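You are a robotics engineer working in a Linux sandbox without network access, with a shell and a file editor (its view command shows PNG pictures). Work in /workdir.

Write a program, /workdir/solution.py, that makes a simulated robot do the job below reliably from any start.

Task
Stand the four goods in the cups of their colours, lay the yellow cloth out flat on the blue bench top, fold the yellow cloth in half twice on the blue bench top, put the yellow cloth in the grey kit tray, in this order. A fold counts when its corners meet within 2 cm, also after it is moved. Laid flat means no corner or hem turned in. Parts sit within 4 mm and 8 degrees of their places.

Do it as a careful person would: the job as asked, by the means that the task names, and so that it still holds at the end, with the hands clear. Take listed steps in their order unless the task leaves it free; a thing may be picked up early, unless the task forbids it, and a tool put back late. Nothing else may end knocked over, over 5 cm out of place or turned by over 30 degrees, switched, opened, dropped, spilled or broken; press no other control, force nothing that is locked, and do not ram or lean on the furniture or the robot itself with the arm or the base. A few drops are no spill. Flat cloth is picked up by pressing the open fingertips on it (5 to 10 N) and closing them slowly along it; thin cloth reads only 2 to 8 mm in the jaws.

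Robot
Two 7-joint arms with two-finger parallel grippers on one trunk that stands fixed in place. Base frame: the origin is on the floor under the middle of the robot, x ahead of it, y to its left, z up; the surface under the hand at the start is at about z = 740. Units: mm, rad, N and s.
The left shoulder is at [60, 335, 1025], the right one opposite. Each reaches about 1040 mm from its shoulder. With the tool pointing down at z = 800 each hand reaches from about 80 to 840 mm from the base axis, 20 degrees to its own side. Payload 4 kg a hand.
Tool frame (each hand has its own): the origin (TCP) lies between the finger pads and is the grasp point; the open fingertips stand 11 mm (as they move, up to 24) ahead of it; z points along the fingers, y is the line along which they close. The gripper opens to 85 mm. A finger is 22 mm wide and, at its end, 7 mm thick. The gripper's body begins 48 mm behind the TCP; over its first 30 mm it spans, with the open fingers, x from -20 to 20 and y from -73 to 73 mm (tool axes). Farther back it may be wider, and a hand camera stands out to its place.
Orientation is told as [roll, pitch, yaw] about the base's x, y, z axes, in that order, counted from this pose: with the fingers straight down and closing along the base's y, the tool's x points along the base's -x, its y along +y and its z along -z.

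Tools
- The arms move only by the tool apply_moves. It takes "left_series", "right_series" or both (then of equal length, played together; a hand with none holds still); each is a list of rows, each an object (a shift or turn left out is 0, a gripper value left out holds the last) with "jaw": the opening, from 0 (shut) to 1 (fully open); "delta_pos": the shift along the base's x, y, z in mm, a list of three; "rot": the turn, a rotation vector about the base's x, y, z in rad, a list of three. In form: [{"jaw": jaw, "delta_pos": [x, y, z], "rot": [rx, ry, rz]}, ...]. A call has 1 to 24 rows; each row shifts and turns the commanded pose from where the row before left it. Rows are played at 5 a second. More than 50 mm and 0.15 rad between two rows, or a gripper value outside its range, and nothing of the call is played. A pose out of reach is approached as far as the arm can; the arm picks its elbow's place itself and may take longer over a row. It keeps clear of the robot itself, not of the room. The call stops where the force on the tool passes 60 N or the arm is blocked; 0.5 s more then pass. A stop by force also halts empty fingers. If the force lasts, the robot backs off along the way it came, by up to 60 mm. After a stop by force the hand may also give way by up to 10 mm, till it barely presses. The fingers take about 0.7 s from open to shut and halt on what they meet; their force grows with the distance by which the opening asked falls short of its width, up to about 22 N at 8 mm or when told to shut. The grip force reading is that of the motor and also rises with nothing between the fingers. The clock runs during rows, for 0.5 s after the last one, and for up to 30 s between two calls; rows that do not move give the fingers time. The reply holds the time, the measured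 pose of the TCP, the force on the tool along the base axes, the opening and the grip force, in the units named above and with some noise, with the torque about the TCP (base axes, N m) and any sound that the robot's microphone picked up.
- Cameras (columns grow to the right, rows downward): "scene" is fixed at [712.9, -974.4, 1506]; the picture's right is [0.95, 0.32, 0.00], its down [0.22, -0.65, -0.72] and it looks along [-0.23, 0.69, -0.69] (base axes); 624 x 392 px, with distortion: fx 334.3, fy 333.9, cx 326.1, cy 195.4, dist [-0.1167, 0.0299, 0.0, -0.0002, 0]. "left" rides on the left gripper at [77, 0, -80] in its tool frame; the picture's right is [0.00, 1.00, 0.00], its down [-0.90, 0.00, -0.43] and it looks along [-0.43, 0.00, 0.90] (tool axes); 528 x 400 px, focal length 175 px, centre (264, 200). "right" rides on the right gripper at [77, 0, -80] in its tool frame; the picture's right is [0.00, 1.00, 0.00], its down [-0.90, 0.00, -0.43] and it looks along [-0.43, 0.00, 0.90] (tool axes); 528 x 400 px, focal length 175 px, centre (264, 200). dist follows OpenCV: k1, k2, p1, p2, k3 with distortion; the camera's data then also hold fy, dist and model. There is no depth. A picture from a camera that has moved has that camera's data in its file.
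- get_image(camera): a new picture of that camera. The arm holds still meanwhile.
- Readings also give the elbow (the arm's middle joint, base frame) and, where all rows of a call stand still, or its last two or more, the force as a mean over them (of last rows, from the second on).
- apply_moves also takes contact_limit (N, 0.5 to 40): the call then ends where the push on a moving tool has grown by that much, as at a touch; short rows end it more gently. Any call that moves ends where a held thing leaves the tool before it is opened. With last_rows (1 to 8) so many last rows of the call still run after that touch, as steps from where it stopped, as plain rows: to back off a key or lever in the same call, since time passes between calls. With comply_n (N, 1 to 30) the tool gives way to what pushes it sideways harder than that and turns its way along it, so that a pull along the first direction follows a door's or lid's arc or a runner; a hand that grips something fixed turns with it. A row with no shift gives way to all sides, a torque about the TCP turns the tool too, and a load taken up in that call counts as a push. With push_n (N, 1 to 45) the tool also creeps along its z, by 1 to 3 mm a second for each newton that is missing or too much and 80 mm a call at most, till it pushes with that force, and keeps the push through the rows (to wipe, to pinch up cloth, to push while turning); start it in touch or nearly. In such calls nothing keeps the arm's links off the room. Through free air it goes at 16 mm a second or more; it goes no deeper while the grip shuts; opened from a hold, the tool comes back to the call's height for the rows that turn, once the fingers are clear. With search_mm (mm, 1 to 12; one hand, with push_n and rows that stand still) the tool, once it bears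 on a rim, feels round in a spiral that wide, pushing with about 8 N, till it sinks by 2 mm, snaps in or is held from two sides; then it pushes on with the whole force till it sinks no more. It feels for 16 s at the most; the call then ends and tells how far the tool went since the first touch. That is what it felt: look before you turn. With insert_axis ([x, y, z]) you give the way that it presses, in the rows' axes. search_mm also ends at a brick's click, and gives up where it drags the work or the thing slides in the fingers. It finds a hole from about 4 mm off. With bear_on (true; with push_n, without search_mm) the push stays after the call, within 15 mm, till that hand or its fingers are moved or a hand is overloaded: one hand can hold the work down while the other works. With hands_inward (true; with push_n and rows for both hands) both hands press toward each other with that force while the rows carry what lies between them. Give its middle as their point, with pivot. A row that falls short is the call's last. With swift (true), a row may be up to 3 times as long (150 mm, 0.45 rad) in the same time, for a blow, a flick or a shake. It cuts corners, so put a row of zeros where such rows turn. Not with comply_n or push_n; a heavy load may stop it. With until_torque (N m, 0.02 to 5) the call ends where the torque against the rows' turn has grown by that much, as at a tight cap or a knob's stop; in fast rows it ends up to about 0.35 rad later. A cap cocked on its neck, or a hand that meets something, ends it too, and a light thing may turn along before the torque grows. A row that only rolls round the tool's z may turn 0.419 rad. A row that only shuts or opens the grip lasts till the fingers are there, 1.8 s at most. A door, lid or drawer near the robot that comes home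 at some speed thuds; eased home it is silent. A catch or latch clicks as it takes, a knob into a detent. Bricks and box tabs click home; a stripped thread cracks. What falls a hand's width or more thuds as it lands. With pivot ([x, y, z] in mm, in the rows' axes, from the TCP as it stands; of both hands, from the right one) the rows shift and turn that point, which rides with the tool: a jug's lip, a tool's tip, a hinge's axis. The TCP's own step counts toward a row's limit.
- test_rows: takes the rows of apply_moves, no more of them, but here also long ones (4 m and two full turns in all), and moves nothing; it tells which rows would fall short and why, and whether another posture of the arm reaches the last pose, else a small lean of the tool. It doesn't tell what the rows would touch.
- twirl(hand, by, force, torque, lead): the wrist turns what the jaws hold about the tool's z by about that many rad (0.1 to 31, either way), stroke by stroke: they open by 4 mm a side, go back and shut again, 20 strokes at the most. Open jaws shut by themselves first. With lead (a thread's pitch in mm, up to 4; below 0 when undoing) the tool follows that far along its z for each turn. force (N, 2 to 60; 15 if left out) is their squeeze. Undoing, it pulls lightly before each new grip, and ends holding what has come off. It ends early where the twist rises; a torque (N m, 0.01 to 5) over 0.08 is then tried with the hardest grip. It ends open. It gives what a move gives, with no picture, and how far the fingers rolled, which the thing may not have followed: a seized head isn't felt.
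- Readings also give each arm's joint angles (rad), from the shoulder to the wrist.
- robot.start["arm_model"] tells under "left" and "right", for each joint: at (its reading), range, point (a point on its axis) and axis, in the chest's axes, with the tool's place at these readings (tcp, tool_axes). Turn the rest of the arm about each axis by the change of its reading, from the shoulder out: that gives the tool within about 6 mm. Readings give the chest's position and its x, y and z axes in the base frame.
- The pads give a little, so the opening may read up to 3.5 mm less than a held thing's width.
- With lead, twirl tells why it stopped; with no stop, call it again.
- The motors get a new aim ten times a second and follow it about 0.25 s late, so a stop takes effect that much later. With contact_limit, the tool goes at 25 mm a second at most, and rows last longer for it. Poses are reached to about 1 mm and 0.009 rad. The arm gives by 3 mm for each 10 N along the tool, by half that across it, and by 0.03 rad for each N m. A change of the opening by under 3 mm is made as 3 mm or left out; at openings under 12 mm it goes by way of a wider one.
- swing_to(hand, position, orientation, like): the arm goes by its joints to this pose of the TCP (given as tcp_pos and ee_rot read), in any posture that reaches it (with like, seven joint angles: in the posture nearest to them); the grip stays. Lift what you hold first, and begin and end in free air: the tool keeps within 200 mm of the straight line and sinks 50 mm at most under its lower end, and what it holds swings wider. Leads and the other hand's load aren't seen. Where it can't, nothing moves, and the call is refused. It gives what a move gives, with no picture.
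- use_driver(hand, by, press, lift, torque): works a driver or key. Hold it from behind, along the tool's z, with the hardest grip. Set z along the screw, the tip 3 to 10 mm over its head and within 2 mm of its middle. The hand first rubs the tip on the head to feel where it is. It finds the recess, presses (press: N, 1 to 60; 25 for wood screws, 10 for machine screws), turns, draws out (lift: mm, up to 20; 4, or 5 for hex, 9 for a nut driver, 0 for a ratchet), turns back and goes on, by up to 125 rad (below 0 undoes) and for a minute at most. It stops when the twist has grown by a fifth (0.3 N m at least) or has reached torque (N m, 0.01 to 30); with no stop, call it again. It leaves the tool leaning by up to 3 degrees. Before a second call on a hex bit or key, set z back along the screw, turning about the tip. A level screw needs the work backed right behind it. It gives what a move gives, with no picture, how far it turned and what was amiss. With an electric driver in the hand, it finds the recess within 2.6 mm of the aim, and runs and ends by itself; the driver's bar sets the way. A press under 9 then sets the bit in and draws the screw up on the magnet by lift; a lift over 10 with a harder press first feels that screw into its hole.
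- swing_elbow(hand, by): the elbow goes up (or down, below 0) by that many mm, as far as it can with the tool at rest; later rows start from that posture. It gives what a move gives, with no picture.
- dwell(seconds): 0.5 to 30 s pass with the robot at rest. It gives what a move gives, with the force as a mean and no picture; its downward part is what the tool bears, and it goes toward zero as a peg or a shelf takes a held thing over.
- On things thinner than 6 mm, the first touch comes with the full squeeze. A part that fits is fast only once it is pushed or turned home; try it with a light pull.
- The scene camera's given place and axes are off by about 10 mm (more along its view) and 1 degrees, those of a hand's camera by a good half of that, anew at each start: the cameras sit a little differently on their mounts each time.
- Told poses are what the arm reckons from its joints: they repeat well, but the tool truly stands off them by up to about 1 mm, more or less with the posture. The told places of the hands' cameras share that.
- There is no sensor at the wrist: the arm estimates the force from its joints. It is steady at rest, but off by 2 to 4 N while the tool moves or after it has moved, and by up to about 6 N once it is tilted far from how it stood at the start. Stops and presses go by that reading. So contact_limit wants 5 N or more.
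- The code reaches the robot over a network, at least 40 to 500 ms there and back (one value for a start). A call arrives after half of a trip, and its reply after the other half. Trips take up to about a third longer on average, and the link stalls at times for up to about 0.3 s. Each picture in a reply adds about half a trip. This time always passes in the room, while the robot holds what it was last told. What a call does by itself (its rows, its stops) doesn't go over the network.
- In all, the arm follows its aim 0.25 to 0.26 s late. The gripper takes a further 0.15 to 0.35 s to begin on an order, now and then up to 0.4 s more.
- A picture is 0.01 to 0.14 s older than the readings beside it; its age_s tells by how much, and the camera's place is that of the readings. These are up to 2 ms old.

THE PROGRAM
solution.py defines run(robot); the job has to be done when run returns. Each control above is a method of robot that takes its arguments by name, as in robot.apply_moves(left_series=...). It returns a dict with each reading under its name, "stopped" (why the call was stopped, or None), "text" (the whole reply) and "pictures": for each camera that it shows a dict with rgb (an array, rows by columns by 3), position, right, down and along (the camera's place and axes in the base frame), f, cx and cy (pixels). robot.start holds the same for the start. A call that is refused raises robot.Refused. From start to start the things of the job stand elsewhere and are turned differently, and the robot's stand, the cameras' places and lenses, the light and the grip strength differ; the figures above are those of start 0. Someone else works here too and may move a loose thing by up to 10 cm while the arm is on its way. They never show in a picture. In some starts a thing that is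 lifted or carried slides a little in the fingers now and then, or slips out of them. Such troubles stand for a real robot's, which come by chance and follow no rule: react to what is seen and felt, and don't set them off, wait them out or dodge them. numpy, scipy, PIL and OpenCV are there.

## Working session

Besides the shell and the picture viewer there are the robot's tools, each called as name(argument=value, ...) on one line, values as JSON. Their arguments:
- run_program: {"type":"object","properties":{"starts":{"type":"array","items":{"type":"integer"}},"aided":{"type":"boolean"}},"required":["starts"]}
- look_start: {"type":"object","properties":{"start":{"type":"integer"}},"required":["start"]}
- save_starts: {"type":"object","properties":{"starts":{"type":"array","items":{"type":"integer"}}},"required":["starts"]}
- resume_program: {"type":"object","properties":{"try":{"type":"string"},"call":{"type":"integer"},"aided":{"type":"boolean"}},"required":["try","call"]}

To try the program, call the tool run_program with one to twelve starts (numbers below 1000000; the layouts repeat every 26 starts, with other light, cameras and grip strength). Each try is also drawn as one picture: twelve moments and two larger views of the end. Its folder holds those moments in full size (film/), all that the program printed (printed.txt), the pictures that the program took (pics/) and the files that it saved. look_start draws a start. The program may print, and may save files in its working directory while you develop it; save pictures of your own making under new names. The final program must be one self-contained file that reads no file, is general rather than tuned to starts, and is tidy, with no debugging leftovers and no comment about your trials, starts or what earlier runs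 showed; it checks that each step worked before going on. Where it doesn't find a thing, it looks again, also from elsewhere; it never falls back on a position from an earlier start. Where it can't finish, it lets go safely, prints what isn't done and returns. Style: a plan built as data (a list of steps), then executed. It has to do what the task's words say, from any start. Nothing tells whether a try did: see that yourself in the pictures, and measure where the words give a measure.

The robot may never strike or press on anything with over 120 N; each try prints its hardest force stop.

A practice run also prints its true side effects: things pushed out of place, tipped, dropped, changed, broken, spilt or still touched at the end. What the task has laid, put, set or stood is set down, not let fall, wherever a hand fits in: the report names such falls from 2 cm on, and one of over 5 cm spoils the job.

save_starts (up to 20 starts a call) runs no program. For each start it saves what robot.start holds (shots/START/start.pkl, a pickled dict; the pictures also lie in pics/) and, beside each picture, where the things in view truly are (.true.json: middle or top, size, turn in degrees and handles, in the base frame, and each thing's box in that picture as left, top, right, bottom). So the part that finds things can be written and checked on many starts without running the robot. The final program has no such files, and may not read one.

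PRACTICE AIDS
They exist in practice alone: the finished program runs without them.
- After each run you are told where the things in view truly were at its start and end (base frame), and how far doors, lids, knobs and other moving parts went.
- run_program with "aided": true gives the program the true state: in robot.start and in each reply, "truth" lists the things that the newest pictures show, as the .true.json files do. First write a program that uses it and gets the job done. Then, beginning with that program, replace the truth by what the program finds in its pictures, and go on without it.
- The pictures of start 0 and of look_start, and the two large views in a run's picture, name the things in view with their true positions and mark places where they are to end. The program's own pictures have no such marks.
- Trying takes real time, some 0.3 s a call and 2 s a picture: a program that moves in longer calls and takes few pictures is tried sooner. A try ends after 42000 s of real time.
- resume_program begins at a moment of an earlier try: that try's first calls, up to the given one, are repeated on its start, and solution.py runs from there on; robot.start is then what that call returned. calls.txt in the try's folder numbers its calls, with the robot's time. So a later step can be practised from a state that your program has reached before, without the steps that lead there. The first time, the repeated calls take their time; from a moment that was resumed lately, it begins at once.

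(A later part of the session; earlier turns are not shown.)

```bash
cd /workdir; wc -l src/*.py; cat src/76_fold.py
```

```text
    79 src/10_head.py
   231 src/20_arms.py
   124 src/30_views.py
   186 src/40_scene.py
   171 src/45_goods_seen.py
   206 src/50_job.py
   109 src/60_goods.py
   170 src/62_goods_plan.py
   233 src/64_goods_move.py
   198 src/70_cloth_seen.py
   309 src/72_cloth_hands.py
   220 src/73_smooth.py
   196 src/74_spread.py
   440 src/76_fold.py
    60 src/90_plan.py
  2932 total
# ---------------------------------------------------------------- folding the cloth and stowing it

MEETING = 17.5  # the corners may appear this far apart, which keeps a margin under the 20 mm allowed
PLEAT = 19.0    # height of the pleat by which the cloth is lifted for the first fold
# All layers of the folded cloth are taken by their faces, at a corner that sticks out over the bench's near edge.
OVERHANG = {CLOTH: 19.0, CLOTH / 2: 23.0}    # by the length of the cloth; much farther and the corner droops
FEED = 19.0     # it is slid on by this much once a finger lies under it
SKEW = -0.38    # the cloth is turned by this much, so that its other near corner stays on the bench
SLOPE = 0.9        # the right hand lies this far over, with its fingers pointing left
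SLOPING_PLACE = np.array([470.0, -330.0])    # here it can lie over and stand up without its wrist passing straight
# The way of the hands in the second fold: share of the distance, height, share of the half turn, slack between them.
ARCH = [(0.03, 22, 0.03, 3), (0.15, 65, 0.2, 8), (0.33, 102, 0.38, 12), (0.5, 115, 0.52, 12),
        (0.68, 102, 0.66, 12), (0.84, 68, 0.82, 8), (0.95, 32, 0.97, 1), (1.0, 14, 1.0, -3)]
# Their way up from the bench and down into the tray: likewise, but with the distance ahead of where they start or end.
# The halves of the hanging cloth gape; drawing it in over the tray's rim closes them.
ASCENT = [(9, 22, 0.03, 3), (47, 70, 0.2, 8), (95, 120, 0.42, 10), (130, 200, 0.58, 8)]
DESCENT = [(-110, 200, 0.58, 8), (-235, 196, 0.58, 8), (-235, 165, 0.58, 8), (-190, 148, 0.6, 8), (-140, 120, 0.62, 8),
           (-90, 90, 0.7, 8), (-45, 56, 0.82, 6), (-12, 32, 0.94, 1), (0, 14, 0.96, -3)]
# The tries at pinching the crease: how far from its end, how deep, and with how many newtons.
SCOOPS = [(19.0, 27.0, 12.0), (21.0, 32.0, 15.0), (23.0, 38.0, 18.0)]


class Sheet(namedtuple("Sheet", "near_open far_open far_crease near_crease")):
    """The corners of folded cloth that lies with its last crease on the left."""

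    @classmethod
    def seen(cls, job):
        side, axis = job.crease, -across(job.crease)
        tips = [job.cloth.tips[job.cloth.corner_toward(a * axis + b * side)] for a, b in ((1, -1), (1, 1), (-1, 1))]
        return cls(job.cloth.points[np.argmin(job.cloth.points @ (axis + side))], *tips)

    @classmethod
    def planned(cls, job, y, length):
        corner, axis = np.array([job.bench.near - OVERHANG[length], y]), along(SKEW)
        shares = ((0, 0), (1, 0), (1, 1), (0, 1))
        return cls(*(corner + a * length * axis + b * CLOTH / 2 * across(axis) for a, b in shares))

    @property
    def axis(self):
        return unit(self.far_open + self.far_crease - self.near_open - self.near_crease)

    def fed(self, distance):
        return Sheet(*(np.array(self) - distance * self.axis))

    @property
    def middle(self):
        return np.mean(self, 0)

    def bite(self, bench):
        """Where the tip of the finger under the overhanging corner belongs."""
        x, inset = bench.near - 15, 20 if norm(self.far_open - self.near_open) > 0.75 * CLOTH else 24
        return np.array([x, self.near_open[1] + (x - self.near_open[0]) * np.tan(heading(self.axis)) + inset])

    def crease_grip(self, inset, depth, outline=None):
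        """The grip in which one finger stands on the cloth while the other sweeps the crease up against it,
        and its pose. That finger holds the better the less the hand leans."""
        side, point, opening = across(self.axis), self.near_crease + inset * self.axis, depth + 13
        if outline:
            offsets = outline.points - point
            point = point + side * (offsets[np.abs(offsets @ self.axis) < 11] @ side).max(initial=-20.0)
        grip = Grip(point + (opening / 2 - depth) * side, heading(self.axis) + np.pi, opening, -opening / 2 * side)
        return grip, reaching("left", at(grip.xy, BENCH_Z + 6), grip.yaw, opening, level=True, closest=256.0)


def aslant(tip, jaw, yaw=np.pi, way=np.pi / 2, slope=SLOPE):
    """The pose with the fingers sloping down toward a heading, and the tip of the lower finger's pad at tip."""
    rot = tool(yaw, 0.0, slope * along(way))
    return Pose(tip + jaw / 2 * rot[:, 1] * np.sign(rot[2, 1]) - fingertip(jaw) * rot[:, 2], rot, jaw)


def check_folds(outline, length, leeway=0.0):
    """Layers that do not lie on each other make the outline too large or ragged, and crumpled ones too small."""
    sides = np.linalg.norm(np.roll(outline.tips, -1, 0) - outline.tips, axis=1)
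    excess = np.sort(sides) - np.repeat([CLOTH / 2, length], 2)
    debug("size?", outline.spread, excess, outline.corner_gaps, outline.raggedness)
    if max(excess.max() - 16, -25 - excess.min(), outline.corner_gaps.max() - 17) > leeway + 8 * (length < CLOTH):
        raise Spoilt("the folds are uneven")


def close_poses(job, corner, outward, floor):
    """A hand, and three poses side by side from which its camera looks down on a corner from as low as it can."""
    def lowest(rot, aside):
        eye = at(corner + 36 * outward + aside * across(outward), floor)
        pose = above(Pose(eye - rot @ CAMERA_PLACE, rot, 70.0), floor + 26)
        while hand_gap(pose, points) < 12:
            pose = pose._replace(pos=pose.pos + 4 * UP)
        return pose

    def cost(option):
        hand, poses, skew = option
        way = poses + [above(poses[0]), above(poses[-1])]
        room = min(min(ease(hand, pose.pos, pose.rot), 200 * (posture(hand, pose.pos, pose.rot).bend - 0.65),
                       job.wall_gap(pose) - 15) for pose in way)
        room = min(room, arm_gap(with_parked({hand: poses[1]})) - 30)
        height = np.mean([pose.pos[2] + (pose.rot @ CAMERA_PLACE)[2] for pose in poses])
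        return height + skew + 5 * (hand == "left") - 10 * min(room, 0)

    points, options = job.obstacles(), []
    for twist, pitch in itertools.product((0.0, 0.5, -0.5), (-0.6, -0.4)):
        poses = [lowest(tool(heading(-outward) + twist, pitch), aside) for aside in (-36, -18, 0, 18, 36)]
        options += [(hand, poses[k:k + 3], 10 * abs(twist) + 5 * abs(k - 1)) for hand in HANDS for k in range(3)]
    return min(options, key=cost)[:2]


def check_corners(job, outline, way, floor):
    """Check the size of the twice folded cloth. Then look closely at its open corner, which lies in this direction,
    and measure how far apart the tips of its layers are."""
    corner = job.loose_corner = outline.tips[outline.corner_toward(way)]
    check_folds(outline, CLOTH / 2)
    outward, gaps = unit(corner - outline.middle), []
    hand, poses = close_poses(job, corner, outward, floor)
    job.shift({**with_parked({hand: poses[1]}), hand: above(poses[0])})
    for pose in poses:
        job.go({hand: pose, "step": 25}, {})
        gaps.append(tips_apart(job.look(hand), corner, outward, floor + 5))
        debug_near(job, hand, corner, floor, gaps[-1])
    job.go(job.rise(hand))
    note(f"The corners appear {np.median(gaps):.0f} mm apart.")
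    if np.median(gaps) > MEETING:
        raise Spoilt("the corners do not meet")


def plan_first_fold(job):
    """The lift by both ends of the cloth's middle line, or None if the arms cannot make it."""
    sides = np.roll(job.cloth.frame, -1, 0) - job.cloth.frame
    grips = side_grips(job.cloth, int(abs(sides[0, 1]) > abs(sides[1, 1])), 0.5, 12.0, 2 * PLEAT)
    hold, lay, comfort = best_hold(job, grips, lambda _: plan_drags(job, CLOTH, CLOTH / 2 - PLEAT + 15, [15]))
    return Lift("fold", hold, lay) if comfort >= 0 else None


def fold_once(job):
    """Lift the cloth so that it hangs in two equal halves, lay it down like that, and check its new size."""
    lift = is_square(job.cloth) and plan_first_fold(job)
    if not lift:
        raise Spoilt("the cloth does not lie ready")
    _, hold, lay = lift
    debug_hold(hold, lay)
    if not pinch(job, hold, 9.0 + 4 * job.missed_folds):
        job.missed_folds += 1
        raise Spoilt("the fingers missed the cloth")
    hold = Hold({hand: grip._replace(xy=job.arms.tip(hand)[:2]) for hand, grip in hold.grips.items()})
    hang_and_lay(job, hold, lay)
    open_hands(job, dict.fromkeys(HANDS, 28 * lay.direction), 50.0)
    job.go({hand: Pose(job.arms.pos(hand) + at(SIDE[hand] * 50 * along(lay.heading), 50.0)) for hand in HANDS})
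    job.cloth_place, job.crease = lay.end - 55 * lay.direction, lay.direction
    look_at_cloth(job, "folded")
    check_folds(job.cloth, CLOTH)


def slide_path(job, grips, goal, angle):
    """The poses of hands that press on the cloth while its middle goes to the goal and it turns by the angle."""
    def pose(hand, grip, share):
        xy = middle + share * (goal - middle) + turned(grip.xy - middle, share * angle)
        return reaching(hand, at(xy, BENCH_Z + 7), grip.yaw + share * angle, grip.opening, level=True)

    middle = job.cloth.middle
    return [{hand: pose(hand, grip, share) for hand, grip in grips.items()}
            for share in np.linspace(0, 1, 2 + int(abs(angle) / 0.27))]


def plan_slide(job, goals, angle):
    """The goal, preferably the first, and the path that suit the arms best. Long cloth buckles if one hand turns it
    or pushes much of it ahead, so it is turned by two hands and slid by its leading part."""
    def comfort(option):
        goal, path = option
        corners = goal + turned(job.cloth.frame - middle, angle)
        limits = [60.0 + 10 * ("left" in path[0]), 3 * clearance(job, [*path[0].values(), *path[-1].values()]),
                  3 * cloth_room(job, corners + [60, 0]).min() + 80]
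        limits += [roll_room(hand, [poses[hand] for poses in path]) for hand in path[0]]
        limits += [2 * arm_gap(poses) for poses in path if len(poses) == 2]
        steepest = max(slant(pose) for poses in path for pose in poses.values())
        return min(limits) - 200 * steepest - 0.05 * norm(goal - goals[0])

    middle, axis, long = job.cloth.middle, across(job.crease), job.cloth.spread > 0.37
    if long and angle:
        spots = [dict(zip(HANDS, (middle + reach * axis, middle - reach * axis))) for reach in (102, -102)]
    else:
        spots = [{hand: middle + long * 40 * (unit(goals[0] - middle) @ axis) ** 3 * axis} for hand in HANDS]
    holds = [{hand: Grip(xy, heading(job.crease) + flip, 76.0) for (hand, xy), flip in zip(spot.items(), flips)}
             for spot in spots for flips in itertools.product((0, np.pi), repeat=len(spot))]
    return max(((goal, slide_path(job, grips, goal, angle)) for goal in goals for grips in holds), key=comfort)


def press_along(job, path):
    """Press the open fingertips on the cloth just below them, and slide it along the path."""
    push = push_reading(job, path[0], 6.0)
    job.go({**dict.fromkeys(path[0], Pose()), "rows": 8}, push_n=push)
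    sunk = {hand: (job.arms.tip(hand)[2] - BENCH_Z - 7) * UP for hand in path[0]}
    job.go(*({**{hand: Pose(pose.pos + sunk[hand], pose.rot) for hand, pose in poses.items()}, "step": 15, "rows": 3}
             for poses in path[1:]), {}, push_n=push)
    job.draw_back({hand: Pose(job.arms.pos(hand) + 60 * UP) for hand in path[0]})


def slide_cloth(job, goals, angle):
    """Slide the folded cloth, as it is, to one of the goals, turning it by the angle."""
    job.cloth_place, path = plan_slide(job, goals, angle)
    approach(job, path[0], path[-1])
    press_along(job, path)
    look_at_cloth(job, "turned")
    job.crease = job.cloth.side_point(job.cloth.side_toward(-turned(job.crease, 0.9 * angle)))[1]


def best_place(job, length):
    """Where along the bench's edge the arms can best take the cloth by its near corners."""
    sheets = [Sheet.planned(job, y, length) for y in np.arange(0.0, 270, 10)]
    return max(sheets, key=lambda sheet: edge_comfort(job, sheet))


def turn_cloth(job, goal):
    """Slide the cloth round, behind the goal, until it lies the same way."""
    for _ in range(4):
        angle = wrap(SKEW - heading(Sheet.seen(job).axis))
        if abs(angle) < 0.12:
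            return
        places = [goal.middle + [x, y] for x in (25, 75, 125) for y in (0, -40)]
        slide_cloth(job, places, np.clip(angle - 0.02, -1.9, 1.9))
    raise Trouble("the cloth could not be turned round")


def present_corner(job, length):
    """Slide the cloth until its open corner overhangs the bench's edge.
    Returns its corners and how far it remains to be fed."""
    goal = best_place(job, length)
    for _ in range(5):
        check_folds(job.cloth, length, 10.0)
        turn_cloth(job, goal)
        sheet = Sheet.seen(job)
        shift = goal.near_open - sheet.near_open
        debug("present", shift, edge_comfort(job, goal))
        if -6 < shift[0] < 11 and abs(shift[1]) < 15:
            return sheet, FEED - shift[0]
        slide_cloth(job, [job.cloth.middle + shift + 3 * unit(shift)], 0.0)
    raise Trouble("the cloth could not be slid to the bench's edge")


def glance(job, sheet):
    """Trace the cloth again while the right hand stays at its corner."""
    job.go({"left": overhead(sheet.middle, 440)}, {})
    job.cloth = trace_cloth(job.look("left"))[0] or job.cloth


def feed_corner(job, sheet, distance):
    """Slide the cloth farther out over the edge with the left hand, measuring the way by its far corners.
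    Returns where its corners are then."""
    for _ in range(3):
        spot, yaw = sheet.near_open + 100 * sheet.axis + 100 * across(sheet.axis), heading(sheet.axis) + np.pi
        path = [{"left": reaching("left", at(spot - way * sheet.axis, BENCH_Z + 7), yaw, 76.0, level=True)}
                for way in (0, distance + 3)]
        job.go(hovering(path[0]))
        lower_hands(job, path[0])
        press_along(job, path)
        glance(job, sheet)
        seen = Sheet.seen(job)
        way = (sheet.far_open - seen.far_open) @ sheet.axis
        debug("fed", distance, way, seen.near_open - sheet.fed(way).near_open)
        sheet, distance = seen._replace(near_open=sheet.fed(way).near_open), distance - way
        if distance < 6:
            break
    return sheet


def take_corner(job, sheet, feed, thickness):
    """Pass the right hand's lower finger under the overhanging corner from the side, feed the cloth out over it and
    shut the fingers, whose opening tells whether they hold all layers. Returns where the cloth's corners were last."""
    def pose(x, y, z, jaw=66.0):
        return aslant(at(bite + [x, y], BENCH_Z + z), jaw)

    bite = sheet.bite(job.bench)
    park(job)
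    high = above(pose(-7, -58, 30))
    job.go(*job.travel("right", high._replace(pos=at(SLOPING_PLACE, high.pos[2]))),
           {"right": Pose(np.maximum(high.pos, [420, -np.inf, 0]))}, {"right": high})
    way = [(-7, -58, 30, 48), (-7, -58, -26, 15), (-7, -3, -26, 12), (-5, -1, -17, 10), (0, 0, -15, 10)]
    job.go(*({"right": pose(x, y, z), "step": step} for x, y, z, step in way))
    debug_look(job, "", "under")
    sheet = feed_corner(job, sheet, feed)
    debug_look(job, "right", "fed")
    job.go(*({"right": pose(0, 0, 3, jaw), "step": 10} for jaw in np.linspace(66.0, 0.0, 6)), {"rows": 4})
    debug_look(job, "right", "taken")
    if not thickness < job.arms.opening("right") < 18:
        slip_out(job, ["right"])
        raise Trouble("the fingers missed the corner")
    return sheet


def take_crease(job, sheet):
    """Pinch the near end of the cloth's crease with the left hand. Returns where both hands' fingertips are then."""
    for inset, depth, push in SCOOPS:
        grip, pose = sheet.crease_grip(inset, depth, job.cloth)
        job.go(hovering({"left": pose}))
        lower_hands(job, {"left": pose})
        if gather(job, {"left": grip}, push):
            debug_look(job, "left", "pinched")
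            return np.array([job.arms.tip(hand)[:2] for hand in HANDS])
        glance(job, sheet)
    slip_out(job, ["right"])
    raise Trouble("the fingers missed the crease")


def slip_out(job, hands=HANDS):
    """Open sloping hands a little, without moving their lower fingers, and draw these out from under the cloth."""
    here = {hand: job.pose(hand) for hand in hands}
    loose = {hand: Pose(pos + 7 * rot[:, 1] * np.sign(rot[2, 1]), rot, jaw + 14)
             for hand, (pos, rot, jaw) in here.items()}
    out = {hand: pos - 42 * unit(rot[:, 2] + 0.15 * UP) for hand, (pos, rot, _) in loose.items()}
    debug_look(job, "right left", "down")
    job.go(loose, {"rows": 3})
    job.draw_back({**{hand: Pose(out[hand]) for hand in hands}, "step": 10})
    debug_look(job, "right", "out")
    job.draw_back({hand: Pose(out[hand] + 60 * UP) for hand in hands})
    debug_look(job, "right", "up")
    job.go({hand: job.rise(hand)[hand] for hand in hands})


def carrying(tips, height, rolled, slack, skew, bearing, slopes):
    """The leg to where the hands hold the near corners at these tips, rolled over by a share of half a turn and leaning
    outward by their slopes. The cloth pointed along the skew when they took it, and now points along the bearing."""
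    side, veer = across(along(bearing)), bearing - skew + rolled * max(2 * skew, -0.6)
    left, right = at(tips + np.outer([-slack / 2, slack / 2], side), height)
    return {"left": reaching("left", left + 4 * UP, bearing + (1 + 0.9 * rolled) * np.pi, 0.0, -slopes[0] * side),
            "right": reaching("right", right, (1 - rolled) * np.pi + veer, 0.0, slopes[1] * across(along(veer))),
            "step": 20}


def carry_corners(job, legs):
    job.go(*legs, {})
    if len(holding(job)) < 2:
        raise Spoilt("the cloth slipped out of the fingers")


def arch_legs(sheet, starts):
    """The legs on which the hands take the near corners from these places over to the far ones, turning them
    upside down. The cloth lands somewhat toward its open side, which they allow for."""
    skew = heading(sheet.axis)
    edges = ((sheet.near_crease, sheet.far_crease), (sheet.near_open, sheet.far_open))
    trips = np.array([((near + far - 2 * start) @ unit(far - near) + 4) * unit(far - near) + 11 * across(sheet.axis)
                      for start, (near, far) in zip(starts, edges)])
    return [carrying(starts + share * trips, BENCH_Z + height, rolled, slack, skew, skew,
                     (np.interp(share, (0, 0.33, 0.68, 0.95), (0, 0.45, 0.45, 0.7)), SLOPE))
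            for share, height, rolled, slack in ARCH]


def edge_comfort(job, sheet):
    """How well the hands can take the near corners of cloth that lies like this, and turn them over. The left one
    pinches best when it stands upright; of good places, those nearer to the tray are better."""
    grip, pinching = sheet.fed(FEED).crease_grip(*SCOOPS[0][:2])
    under = [aslant(at(sheet.bite(job.bench) + [-12, y], BENCH_Z), 50.0) for y in (-55, 0)]
    legs = arch_legs(sheet.fed(FEED), np.array([grip.xy + grip.draw, sheet.bite(job.bench)]))
    taking = min(15.0, 3 * cloth_room(job, np.array(sheet) + [70, 0]).min(), 3 * clearance(job, under),
                 *(ease("right", pose.pos, pose.rot) for pose in under))
    turning = min(3 * clearance(job, [leg[hand] for leg in legs for hand in HANDS]),
                  *(ease(hand, leg[hand].pos, leg[hand].rot) + 30 for leg in legs for hand in HANDS))
    return min(taking - 0.02 * sheet.near_open[1], turning) - 60 * slant(pinching)


def fold_again(job):
    """Take both near corners, carry them over and lay them on the far ones."""
    sheet = take_corner(job, *present_corner(job, CLOTH), 1.9)
    carry_corners(job, arch_legs(sheet, take_crease(job, sheet)))
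    slip_out(job)
    job.go({"right": Pose(at(SLOPING_PLACE, job.arms.pos("right")[2]))})
    job.cloth_place, job.crease = sheet.middle + CLOTH / 4 * sheet.axis, -sheet.axis
    look_at_cloth(job, "folded")


def check_on_bench(job):
    """Turn the folded cloth's open corner toward the robot, and see that its layers lie on each other. Rumples can
    hide a stray corner. They show by their shadows, which harsh light deepens, so more is allowed if they recur."""
    check_folds(job.cloth, CLOTH / 2, 20.0)
    turn_cloth(job, best_place(job, CLOTH / 2))
    shadow = deepest_shadow(job.views[-1], job.cloth)
    check_corners(job, job.cloth, across(job.crease) - job.crease, BENCH_Z)
    if shadow > 0.25 + 0.06 * job.rumpled_folds:
        job.rumpled_folds += 1
        raise Spoilt("the folded cloth is rumpled")


def stow_bearing(job):
    """The heading along the tray's sides that is nearest to straight ahead."""
    return wrap(4 * job.tray.yaw) / 4


def plan_stow(job, sheet, starts):
    """The legs on which the hands lift the folded cloth by its near corners, and those on which they lay it in the
    tray. There they lean outward as far as the tray and the goods leave room, so that these corners come down flat."""
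    def descent(aside, slopes):
        offsets = turned(starts - sheet.middle, -skew) * [-1, 1] + [0, aside]
        ends = job.tray.point(CLOTH_BAY, 0) + turned(offsets, bearing)
        lowest = np.interp(slopes, (0.55, 0.9), (14, 32))
        return [carrying(ends + ahead * along(bearing), TRAY_FLOOR_Z + np.maximum(height, lowest), rolled, slack,
                         skew, bearing, (slopes[0], np.interp(height, (28, 190), (slopes[1], SLOPE))))
                for ahead, height, rolled, slack in DESCENT]

    def merit(option):
        aside, slopes = option
        legs = descent(aside, slopes)
        room = clearance(job, [leg[hand]._replace(jaw=10.0) for leg in legs for hand in HANDS])
        eases = [ease(hand, leg[hand].pos, leg[hand].rot) for leg in legs for hand in HANDS]
        eases += [200 * (posture(hand, leg[hand].pos, leg[hand].rot).bend - 0.55) for leg in legs for hand in HANDS]
        eases += [roll_room(hand, [leg[hand] for leg in ascent + legs]) for hand in HANDS]
        gap = arm_gap({hand: legs[-1][hand] for hand in HANDS})
        return min(0.0, 3 * room + 10, 2 * gap - 50, *eases) + 10 * slopes[0] + 20 * slopes[1] - 0.3 * abs(aside - 8)

    skew, bearing = heading(sheet.axis), stow_bearing(job)
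    ascent = [carrying(starts + ahead * sheet.axis, BENCH_Z + height, rolled, slack, skew, skew, (0.6 * rolled, SLOPE))
              for ahead, height, rolled, slack in ASCENT]
    leans = itertools.product((0.7, 0.55, 0.3, 0.1), (0.9, 0.72, 0.55, 0.3, 0.1))
    aside, slopes = max(itertools.product((8, 0, 16), leans), key=merit)
    debug("stow", (aside, slopes), merit((aside, slopes)))
    return ascent, descent(aside, slopes)


def carry_to_tray(job):
    """Take the folded cloth by its near corners, lift it and lay it in the tray's bay."""
    sheet, feed = present_corner(job, CLOTH / 2)
    park(job)
    find_tray(job)
    sheet = take_corner(job, sheet, feed, 3.1)
    ascent, descent = plan_stow(job, sheet, take_crease(job, sheet))
    carry_corners(job, ascent)
    debug_look(job, "right left", "hanging")
    job.cloth_place = job.tray.point(CLOTH_BAY, 0)
    carry_corners(job, descent[:2] + [{"rows": 3}])
    debug_look(job, "right", "over")
    carry_corners(job, descent[2:])
    slip_out(job)
    job.go({"left": PARKED["left"]})


def stow_cloth(job):
    """Put the folded cloth in the tray, and check that all of it lies there, still folded."""
    if job.tray.distance(job.cloth.middle) > 0:
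        carry_to_tray(job)
    bay = job.tray.point(CLOTH_BAY, 0)
    view = job.look_from("right", viewpoint("right", bay, 930.0, facing("right", bay, 2.9)))
    outline, _ = trace_cloth(view, TRAY_FLOOR_Z + 5)
    debug_tell(job, "stowed", outline)
    if not outline or job.tray.distance(outline.points).max() > 0:
        raise Spoilt("the cloth is not all in the tray")
    check_corners(job, outline, turned([1, -1], stow_bearing(job)), TRAY_FLOOR_Z)
```

```bash
cd /workdir; ls runs | tail -n 4; ls -d runs/*110* | head -3; for r in 106 107 108 109 110; do for d in $(ls -d runs/*${r}* 2>/dev/null | grep -E "/(run)?0*${r}[_/-]|/0*${r}$" ); do echo $d $(stat -c %y $d | cut -c12-19) ; done | head -14; done 2>/dev/null | head -50; cat src/90_plan.py
```

```text
110_start211
110_start212
110_start213
110_start218
runs/110_start205
runs/110_start206
runs/110_start207
runs/106_start152 12:42:55
runs/107_start152 12:50:12
runs/108_start178 14:01:40
runs/108_start182 13:56:43
runs/108_start183 13:50:21
runs/108_start184 13:56:34
runs/108_start185 13:59:15
runs/108_start186 14:03:12
runs/108_start187 13:56:22
runs/108_start188 13:54:36
runs/108_start189 13:52:36
runs/108_start190 13:53:41
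runs/108_start191 13:52:50
runs/108_start192 13:48:33
runs/109_start193 15:56:14
runs/109_start194 14:56:17
runs/109_start195 16:07:34
runs/109_start196 14:49:51
runs/109_start197 15:28:17
runs/109_start198 14:50:02
runs/109_start199 15:29:01
runs/109_start200 14:52:36
runs/109_start201 16:11:32
runs/109_start202 17:45:33
runs/109_start203 15:06:53
runs/109_start204 15:16:01
runs/110_start205 20:35:40
runs/110_start206 23:27:07
runs/110_start207 20:31:42
runs/110_start208 20:52:55
runs/110_start209 21:13:57
runs/110_start210 21:42:55
runs/110_start211 20:44:41
runs/110_start212 22:20:56
runs/110_start213 20:48:09
runs/110_start218 22:54:58
# ---------------------------------------------------------------- the plan

def stand_clear(job):
    """Check that the goods still stand in their cups, and take the hands away."""
    check_cups(job)
    if len(job.seated) < len(GOODS):
        stand_goods(job)
    park(job)


def leave_cloth(job):
    free_hands(job)
    look_at_cloth(job)


# After trouble in a step, the hands let go by its release and it is tried again. If the cloth is spoilt or the trouble
# comes again, the plan goes on so many steps back. It is given up once a step has used up its tries.
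Step = namedtuple("Step", "title action release back tries")

PLAN = [
    Step("find the bench and the tray", get_bearings, Job.unwind, back=0, tries=3),
    Step("stand the four goods in their cups", stand_goods, free_carrier, back=0, tries=3),
    Step("lay the cloth out flat", spread_cloth, free_hands, back=0, tries=3),
    Step("fold the cloth in half", fold_once, leave_cloth, back=1, tries=7),
    Step("fold the cloth in half again", fold_again, leave_cloth, back=2, tries=7),
    Step("see that the corners meet", check_on_bench, leave_cloth, back=3, tries=6),
    Step("put the cloth in the tray", stow_cloth, leave_cloth, back=4, tries=6),
    Step("check the tray and stand clear", stand_clear, free_carrier, back=0, tries=2),
]


def attempt(action, job):
    """Carry out an action. Returns the trouble that it ran into, or None."""
    try:
        action(job)
    except Trouble as trouble:
        return trouble
    except (ArithmeticError, IndexError, ValueError, cv2.error) as error:
        return Spoilt(f"what was seen makes no sense ({error})")
    return None


def run(robot):
    job, index, failures, repeating = Job(robot), 0, [0] * len(PLAN), False
    while index < len(PLAN):
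        step = PLAN[index]
        trouble = attempt(step.action, job)
        if trouble is None:
            note(f"Done: {step.title} (at {job.arms.state['t']:.0f} s).")
            index, repeating = index + 1, False
            continue
        note(f"Could not {step.title}: {trouble}.")
        attempt(step.release, job)
        failures[index] += 1
        if failures[index] == step.tries:
            attempt(park, job)
            note("Not done: " + "; ".join(step.title for step in PLAN[index:]) + ".")
            return
        repeating = not (repeating or isinstance(trouble, Spoilt))
        index -= 0 if repeating else step.back
```

```bash
cd /workdir; cat src/70_cloth_seen.py; cat dev/t_i.py; cat dev/t_l.py
```

```text
# ---------------------------------------------------------------- the cloth's outline

CLOTH = 315.0    # side of the square cloth
SPACING = 2.0    # between the points of an outline


def cross(a, b):
    return a[..., 0] * b[..., 1] - a[..., 1] * b[..., 0]


class Outline:
    """The cloth's silhouette on a level surface, as evenly spaced points that run anticlockwise."""

    def __init__(self, points):
        points = gaussian_filter1d(points, 0.8, axis=0, mode="wrap")
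        area = cross(points, np.roll(points, -1, 0)).sum() / 2
        loop = np.r_[points, points[:1]][::int(np.sign(area))]
        run = np.r_[0, np.cumsum(np.linalg.norm(np.diff(loop, axis=0), axis=1))]
        self.points = np.stack([np.interp(np.arange(0, run[-1], SPACING), run, loop[:, k]) for k in (0, 1)], 1)
        self.area = abs(float(area))
        moments = cv2.moments(self.points.astype(np.float32))
        self.middle = np.array([moments["m10"], moments["m01"]]) / moments["m00"]

    @property
    def spread(self):
        """The share of the cloth's full area that it covers."""
        return self.area / CLOTH ** 2

    def angles(self, arm):
        """The inner angle at every point, between the points that far before and after it."""
        steps = int(arm / SPACING)
        before, after = (np.roll(self.points, shift, 0) - self.points for shift in (steps, -steps))
        return np.arctan2(cross(after, before), (after * before).sum(1)) % (2 * np.pi)

    @cached_property
    def corners(self):
        """Indices of the points where the outline bends sharply outward."""
        angles = (self.angles(10.0) + self.angles(24.0) + self.angles(44.0)) / 3
        return np.flatnonzero((angles == minimum_filter1d(angles, 17, mode="wrap")) & (angles < 2.5))

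    def between(self, first, last):
        """The points from one index on to another."""
        return self.points[(first + np.arange((last - first) % len(self.points) + 1)) % len(self.points)]

    def depth(self, xy):
        """How far a point lies inside the outline."""
        return cv2.pointPolygonTest(self.points.astype(np.float32), tuple(map(float, xy)), True)

    @cached_property
    def frame(self):
        """The four corners, anticlockwise, of the quadrilateral whose sides fit the outline best."""
        corners = cv2.boxPoints(cv2.minAreaRect(self.points.astype(np.float32))).astype(float)
        corners = corners[::int(np.sign(cross(corners[1] - corners[0], corners[2] - corners[1])))]
        for _ in range(3):
            sides = np.roll(corners, -1, 0) - corners
            offsets = self.points[:, None] - corners
            nearest = np.abs(cross(sides, offsets) / np.linalg.norm(sides, axis=1)).argmin(1)
            shares = (offsets * sides).sum(2) / (sides ** 2).sum(1)
            lines = []
            for k in range(4):
                points = self.points[(nearest == k) & (np.abs(shares[:, k] - 0.5) < 0.42)]
                points = points if len(points) > 5 else corners[[k, (k + 1) % 4]]
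                lines.append(cv2.fitLine(points.astype(np.float32), cv2.DIST_L1, 0, 0.01, 0.01).reshape(2, 2))
            if any(abs(cross(lines[k - 1][0], lines[k][0])) < 0.5 for k in range(4)):
                break
            corners = np.array([p + u * cross(q - p, v) / cross(u, v)
                                for (u, p), (v, q) in zip(lines[-1:] + lines, lines)], float)
        return corners

    @cached_property
    def tips(self):
        """The frame's corners, moved to where they just enclose the outline close by."""
        tips = []
        for k, corner in enumerate(self.frame):
            sides = (self.frame[k - 1] - corner, corner - self.frame[(k + 1) % 4])
            normals = np.array([across(unit(side)) for side in sides])
            close = self.points[np.linalg.norm(self.points - corner, axis=1) < self.corner_gaps[k] + 20]
            tips.append(np.linalg.solve(normals, (close @ normals.T).max(0)))
        return np.array(tips)

    @property
    def sides(self):
        return np.linalg.norm(np.roll(self.frame, -1, 0) - self.frame, axis=1)

    @property
    def corner_gaps(self):
        """How far the outline stays from each corner of its frame."""
        return np.linalg.norm(self.points[:, None] - self.frame, axis=2).min(0)

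    def corner_toward(self, way):
        """The index of the frame's corner that lies farthest in a direction."""
        return int(np.argmax(self.frame @ way))

    def side_toward(self, way):
        """The index of the frame's side, and of its first corner, that faces a direction."""
        return int(np.argmax(cross(way, np.roll(self.frame, -1, 0) - self.frame)))

    def side_point(self, k, share=0.5):
        """The place on the outline at a share of the way along the frame's side k, and the inward direction there."""
        a, b, c, d = np.roll(self.frame, -k, 0)
        point = a + share * (b - a)
        inward = unit(d + share * (c - d) - point)
        offsets = self.points - point
        close = (np.abs(cross(offsets, inward)) < 30) & (offsets @ inward < 60)
        return point + inward * (np.median(offsets[close] @ inward) if close.any() else 0.0), inward

    @property
    def raggedness(self):
        """The greatest distance from the outline to its frame."""
        frame = self.frame.astype(np.float32)
        return max(abs(cv2.pointPolygonTest(frame, tuple(point), True)) for point in self.points)


def cloth_mask(view):
    return cv2.morphologyEx(view.mask("yellow"), cv2.MORPH_CLOSE, disc(1))


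def trace_cloth(view, level=BENCH_Z + 2):
    """The outline of the largest yellow patch in a picture (or None), and whether all of it shows."""
    count, labels, stats, _ = cv2.connectedComponentsWithStats(cloth_mask(view))
    if count < 2 or stats[1:, cv2.CC_STAT_AREA].max() < 300:
        return None, False
    patch = (labels == 1 + stats[1:, cv2.CC_STAT_AREA].argmax()).astype(np.uint8)
    pixels, normals = view.outline(patch)
    if len(pixels) < 30:
        return None, False
    beyond = pixels + 4 * normals
    fingers = (sample(view.hsv[..., 1], beyond) < 0.2) & (beyond[:, 1] > 0.55 * view.size[1])
    whole = view.inside(cv2.findNonZero(patch)[:, 0], 5).all() and fingers.sum() < 4
    return Outline(view.on_level(pixels, level)), bool(whole)


def bluntness(view, outline, k):
    """How far the cloth's border in a close picture stays from where the edges at the outline's corner k would meet."""
    corner = outline.frame[k]
    points = view.on_level(view.outline(view.mask("yellow"))[0], BENCH_Z + 2)
    points = points[np.linalg.norm(points - corner, axis=1) < 90]
    lines = []
    for j in (1, -1):
        edge = unit(outline.frame[(k + j) % 4] - corner)
        near = points[(np.abs((points - corner) @ edge - 36) < 20) & (np.abs(cross(edge, points - corner)) < 14)]
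        if len(near) < 10:
            return max(outline.corner_gaps[k], 12.0)
        lines.append((np.median(cross(edge, near - corner)), edge))
    offsets, edges = zip(*lines)
    meeting = corner + np.linalg.solve([across(edge) for edge in edges], offsets)
    outward = -unit(edges[0] + edges[1])
    return float(((meeting - points) @ outward).min())


def brightness(view):
    """The logarithm of a picture's red and green light."""
    return np.log(view.rgb[..., :2].sum(2) + 0.02)


def deepest_shadow(view, outline):
    """By how much the brightness within the outline falls below that of the cloth around, at most."""
    steps = np.arange(-130.0, 130.0, SPACING)
    grid = outline.middle + np.stack(np.meshgrid(steps, steps), -1)
    shade = cv2.GaussianBlur(sample(brightness(view), view.project(at(grid, BENCH_Z + 5))), (0, 0), 1.0)
    inner = (np.apply_along_axis(outline.depth, 2, grid) > 8).astype(np.float32)
    around = cv2.GaussianBlur(shade * inner, (0, 0), 10) / (cv2.GaussianBlur(inner, (0, 0), 10) + 1e-6)
    return float(((around - shade) * inner).max())


def outer_tips(view, corner, outward, level):
    """The tips of folded cloth's layers that stick out at a corner, in a close picture."""
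    borders = cv2.findContours(cloth_mask(view), cv2.RETR_EXTERNAL, cv2.CHAIN_APPROX_NONE)[0]
    border = Outline(max(borders, key=cv2.contourArea)[:, 0].astype(float))
    angles = border.angles(6.0)
    tips = view.on_level(border.points[(angles == minimum_filter1d(angles, 5, mode="wrap")) & (angles < 2.35)], level)
    tips = tips[np.linalg.norm(tips - corner, axis=1) < 45]
    farthest = [tips[np.argmax(tips @ turned(outward, angle))] for angle in (-0.6, 0.0, 0.6) if len(tips)]
    return farthest + [tip for tip in tips if norm(tip - corner) < 30]


def upper_tip(view, corner, outward, level):
    """The tip of the top layer, which is the largest patch near the corner that no edge crosses; or None."""
    shade = cv2.GaussianBlur(brightness(view), (0, 0), 0.9)
    slopes = [(1250 * cv2.Sobel(shade, cv2.CV_32F, *order)).astype(np.int16) for order in ((1, 0), (0, 1))]
    smooth = cv2.erode(view.mask("yellow") & (cv2.Canny(*slopes, 240, 400, L2gradient=True) == 0), disc(4))
    places = view.on_level(np.indices(view.size).T, level)
    smooth[np.linalg.norm(places - corner, axis=2) > 60] = 0
    if not smooth.any():
        return None
    labels = cv2.connectedComponents(smooth)[1]
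    patch = places[labels == np.bincount(labels[smooth > 0]).argmax()]
    return patch[np.argmax(patch @ outward)] + 3 * outward


def tips_apart(view, corner, outward, level):
    """How far apart the layers' tips at a corner appear, across the line of sight."""
    upper = upper_tip(view, corner, outward, level)
    if upper is None:
        return np.inf
    rays = at([upper] + outer_tips(view, corner, outward, level), level) - view.eye
    rays *= norm(rays.mean(0)) / np.linalg.norm(rays, axis=1, keepdims=True)
    return float(np.linalg.norm(rays[:, None] - rays, axis=2).max())
import sys,re; sys.path.insert(0,'/workdir/dev'); from plain import *
S=pickle.load(open('/workdir/dev/near.pkl','rb')); S.update(pickle.load(open('/workdir/dev/near2.pkl','rb')))
TR={779:15,424:15.3,953:18.7,396:13,606:42,363:14.4,622:19.1,383:14.7,917:13,1792:49.5,482:19.3,532:16.6}
def sets():
  for key,s in S.items():
    floor=740 if key[1]=='bench' else 744; z0=floor+5; tv=mk(s['top']); o=trace_cloth(tv,z0 if key[1]=='tray' else 742)[0]; vs=[mk(p) for p in s['views']]; C=s['truth']
    corner=o.tips[np.linalg.norm(o.tips-(vs[1].eye[:2] if C is None else C.mean(0)[:2]),axis=1).argmin()]; out=unit(corner-o.middle)
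    e=np.linalg.norm(C[:,None]-C,axis=2).max() if C is not None else (TR.get(key[2],-1) if key[1]=='tray' else {549:40,1742:40}.get(key[2],-1))
    yield '%s%s%d'%(key[0][-3:],key[1][0],key[2]),e,tv,o,vs,corner,out,z0,C
def rumple(v,o,z0):
    g=np.arange(-130,130,2.0); G=np.stack(np.meshgrid(g,g),-1)+o.middle
    shade=np.log(sample(v.rgb[...,:2].sum(2),v.project(at(G,z0)))+0.02)
    m=np.zeros(shade.shape,np.uint8); cv2.fillPoly(m,[np.round((o.points-o.middle+130)/2).astype(np.int32)],1); m=cv2.erode(m,disc(4))
    shade=cv2.GaussianBlur(shade,(0,0),1.0); mf=m.astype(np.float32)
    bg=cv2.GaussianBlur(shade*mf,(0,0),10)/(cv2.GaussianBlur(mf,(0,0),10)+1e-6)
    d=(bg-shade)[m>0]
    return d.max(),4*(d>0.15).sum(),4*(d>0.22).sum()
if __name__=='__main__':
  rows=[]
  for n,e,tv,o,vs,corner,out,z0,C in sets():
    sides=np.sort(np.linalg.norm(np.roll(o.tips,-1,0)-o.tips,axis=1))-CLOTH/2
    rows.append((n[3],rumple(tv,o,z0)[0],'%-9s e%3.0f g%3.0f  dark %.2f %4d %4d  rag %2.0f gap %2.0f ex %3.0f %3.0f sp %.3f'%(n,e,np.median([tips_apart(v,corner,out,z0) for v in vs]),*rumple(tv,o,z0),o.raggedness,o.corner_gaps.max(),sides[0],sides[-1],o.spread)))
  for r in sorted(rows): print(r[2])
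import sys; sys.path.insert(0,'/workdir/dev'); from t_i import *
out_=[]; T=0
for n,e,tv,o,vs,corner,out,z0,C in sets():
    g=np.median([tips_apart(v,corner,out,z0) for v in vs]); t=time.time(); d=deepest_shadow(tv,o) if n[3]=='b' else 0; T=max(T,time.time()-t)
    try: check_folds(o,CLOTH/2); sz=False
    except Spoilt: sz=True
    rej=g>MEETING or d>0.25 or sz
    if (e>=20)!=rej and (e>0 or rej): out_.append('%s %s e%.0f g%.0f d%.2f %s'%('REJ' if rej else 'MISS',n,e,g,d,'size'*sz))
    if e>35: print(n,e,round(g),round(d,2),sz)
print('\n'.join(out_),T)
```

```bash
cd /workdir; for d in runs/109_* runs/110_*; do echo $d first $(ls -tr --time-style=+%H:%M -l $d/pics | sed -n 2p | awk '{print $6}') lastpic $(ls -t --time-style=+%H:%M -l $d/pics | sed -n 2p | awk '{print $6}') printed $(stat -c %y $d/printed.txt | cut -c12-16) "$(tail -n 1 $d/calls.txt | cut -c1-40)" cyc $(grep -c "Done: fold the cloth in half (" $d/printed.txt); done; cat dev/t_h.py
```

```text
runs/109_start193 first 00:00 lastpic 00:00 printed 15:55 726 1703.3 s apply_moves cyc 2
runs/109_start194 first 00:00 lastpic 00:00 printed 14:55 382 800.5 s apply_moves cyc 1
runs/109_start195 first 00:00 lastpic 00:00 printed 16:06 901 1805.5 s apply_moves cyc 2
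runs/109_start196 first 00:00 lastpic 00:00 printed 14:49 365 656.4 s apply_moves cyc 1
runs/109_start197 first 00:00 lastpic 00:00 printed 15:27 558 1180.5 s apply_moves cyc 2
runs/109_start198 first 00:00 lastpic 00:00 printed 14:49 328 610.8 s apply_moves cyc 1
runs/109_start199 first 00:00 lastpic 00:00 printed 15:28 574 1166.8 s apply_moves cyc 2
runs/109_start200 first 00:00 lastpic 00:00 printed 14:52 346 659.1 s apply_moves cyc 1
runs/109_start201 first 00:00 lastpic 00:00 printed 16:10 861 2027.5 s apply_moves cyc 2
runs/109_start202 first 00:00 lastpic 00:00 printed 17:44 1721 4080.7 s apply_moves cyc 4
runs/109_start203 first 00:00 lastpic 00:00 printed 15:06 440 895.4 s apply_moves cyc 1
runs/109_start204 first 00:00 lastpic 00:00 printed 15:15 492 1144.0 s apply_moves cyc 1
runs/110_start205 first 00:00 lastpic 00:00 printed 20:35 321 623.2 s apply_moves cyc 1
runs/110_start206 first 00:00 lastpic 00:00 printed 23:25 1944 4602.3 s apply_moves cyc 6
runs/110_start207 first 00:00 lastpic 00:00 printed 20:31 317 568.7 s apply_moves cyc 1
runs/110_start208 first 00:00 lastpic 00:00 printed 20:52 461 1089.0 s apply_moves cyc 2
runs/110_start209 first 00:00 lastpic 00:00 printed 21:13 652 1496.4 s apply_moves cyc 3
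runs/110_start210 first 00:00 lastpic 00:00 printed 21:42 1037 2038.8 s apply_moves cyc 4
runs/110_start211 first 00:00 lastpic 00:00 printed 20:44 468 989.3 s apply_moves cyc 1
runs/110_start212 first 00:00 lastpic 00:00 printed 22:19 1362 2899.2 s apply_moves cyc 4
runs/110_start213 first 00:00 lastpic 00:00 printed 20:47 464 880.2 s apply_moves cyc 1
runs/110_start218 first 00:00 lastpic 00:00 printed 22:53 1716 3932.4 s apply_moves cyc 7
import sys,re; sys.path.insert(0,'/workdir/dev'); from plain import *
S=pickle.load(open('/workdir/dev/near2.pkl','rb')); ims=[]
for key,s in S.items():
    if sys.argv[1:] and not re.search(sys.argv[1],'%s %s'%key[:2]): continue
    floor=740 if key[1]=='bench' else 744; z0=floor+5; tv=mk(s['top']); o=trace_cloth(tv,z0)[0]; vs=[mk(p) for p in s['views']]
    corner=o.tips[np.linalg.norm(o.tips-vs[1].eye[:2],axis=1).argmin()]; out=unit(corner-o.middle)
    gaps=[tips_apart(v,corner,out,z0) for v in vs]; v=vs[1]; Z=300
    g=np.linspace(115,-115,Z); G=np.stack(np.meshgrid(g,g,indexing='ij'),-1)@np.array([out,across(out)])+o.middle
    im=cv2.remap(bgr(tv),tv.project(at(G,z0)).astype('float32'),None,cv2.INTER_CUBIC); cv2.putText(im,'%s %s %d'%(key[0][-3:],key[1],key[2]),(4,14),0,0.5,(255,255,255),1); ims.append(im)
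    u=upper_tip(v,corner,out,z0); tips=outer_tips(v,corner,out,z0)+[corner if u is None else u]
    h=75; m=np.clip(v.project(at(corner-12*out,z0)).astype(int),h,v.size-h); z=Z/2/h; im=np.clip(bgr(v)*1.2,0,255).astype(np.uint8)
    im=cv2.resize(im[m[1]-h:m[1]+h,m[0]-h:m[0]+h],(Z,Z),interpolation=cv2.INTER_CUBIC)
    for j,q in enumerate(v.project(at(tips,z0))): cv2.circle(im,tuple(int(x) for x in (q-m+h+0.5)*z),5,(0,0,255) if j==len(tips)-1 else (0,255,0),1)
    cv2.putText(im,' '.join('%.0f'%g for g in gaps),(4,14),0,0.5,(255,255,255),1); ims.append(im)
tile(ims,6)
```

```bash
cd /workdir; for s in 110_start206 110_start218 110_start212 109_start202; do echo == $s; grep -E "Could not|appear|Not done|stand clear" runs/$s/printed.txt | sed -e 's/Could not //; s/The corners appear//; s/ mm apart.//' | cut -c1-70 | tr '\n' '|'; echo; grep "Done: lay" runs/$s/printed.txt | grep -oE "[0-9]+" | tr '\n' ' '; echo; done
```

```text
== 110_start206
 1|see that the corners meet: the folded cloth is rumpled.| 21|see that the corners meet: the corners do not meet.| 12|put the cloth in the tray: the folds are uneven.| 17|put the cloth in the tray: the folds are uneven.| 6|put the cloth in the tray: the folds are uneven.| 15| 13|Done: check the tray and stand clear (at 4602 s).|
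963 1527 2072 2958 3764 4273 
== 110_start218
 7|see that the corners meet: the folded cloth is rumpled.| 21|see that the corners meet: the corners do not meet.| 30|see that the corners meet: the corners do not meet.| 2|see that the corners meet: the folded cloth is rumpled.| 18|see that the corners meet: the corners do not meet.| 10| 30|put the cloth in the tray: the corners do not meet.| 19|see that the corners meet: the corners do not meet.|Not done: see that the corners meet; put the cloth in the tray; check |
813 1342 1816 2373 2701 3046 3729 
== 110_start212
 19|see that the corners meet: the corners do not meet.| 13|see that the corners meet: the folded cloth is rumpled.| 4| 21|put the cloth in the tray: the corners do not meet.| 11| 14|Done: check the tray and stand clear (at 2899 s).|
507 878 1522 2630 
== 109_start202
 13| 19|put the cloth in the tray: the corners do not meet.| 5| 32|put the cloth in the tray: the corners do not meet.|fold the cloth in half again: stopped in row 11 (left hand): the held |fold the cloth in half again: the folds are uneven.|fold the cloth in half again: the fingers missed the corner.| 5| 1|Done: check the tray and stand clear (at 4081 s).|
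558 2248 2770 3716 
```

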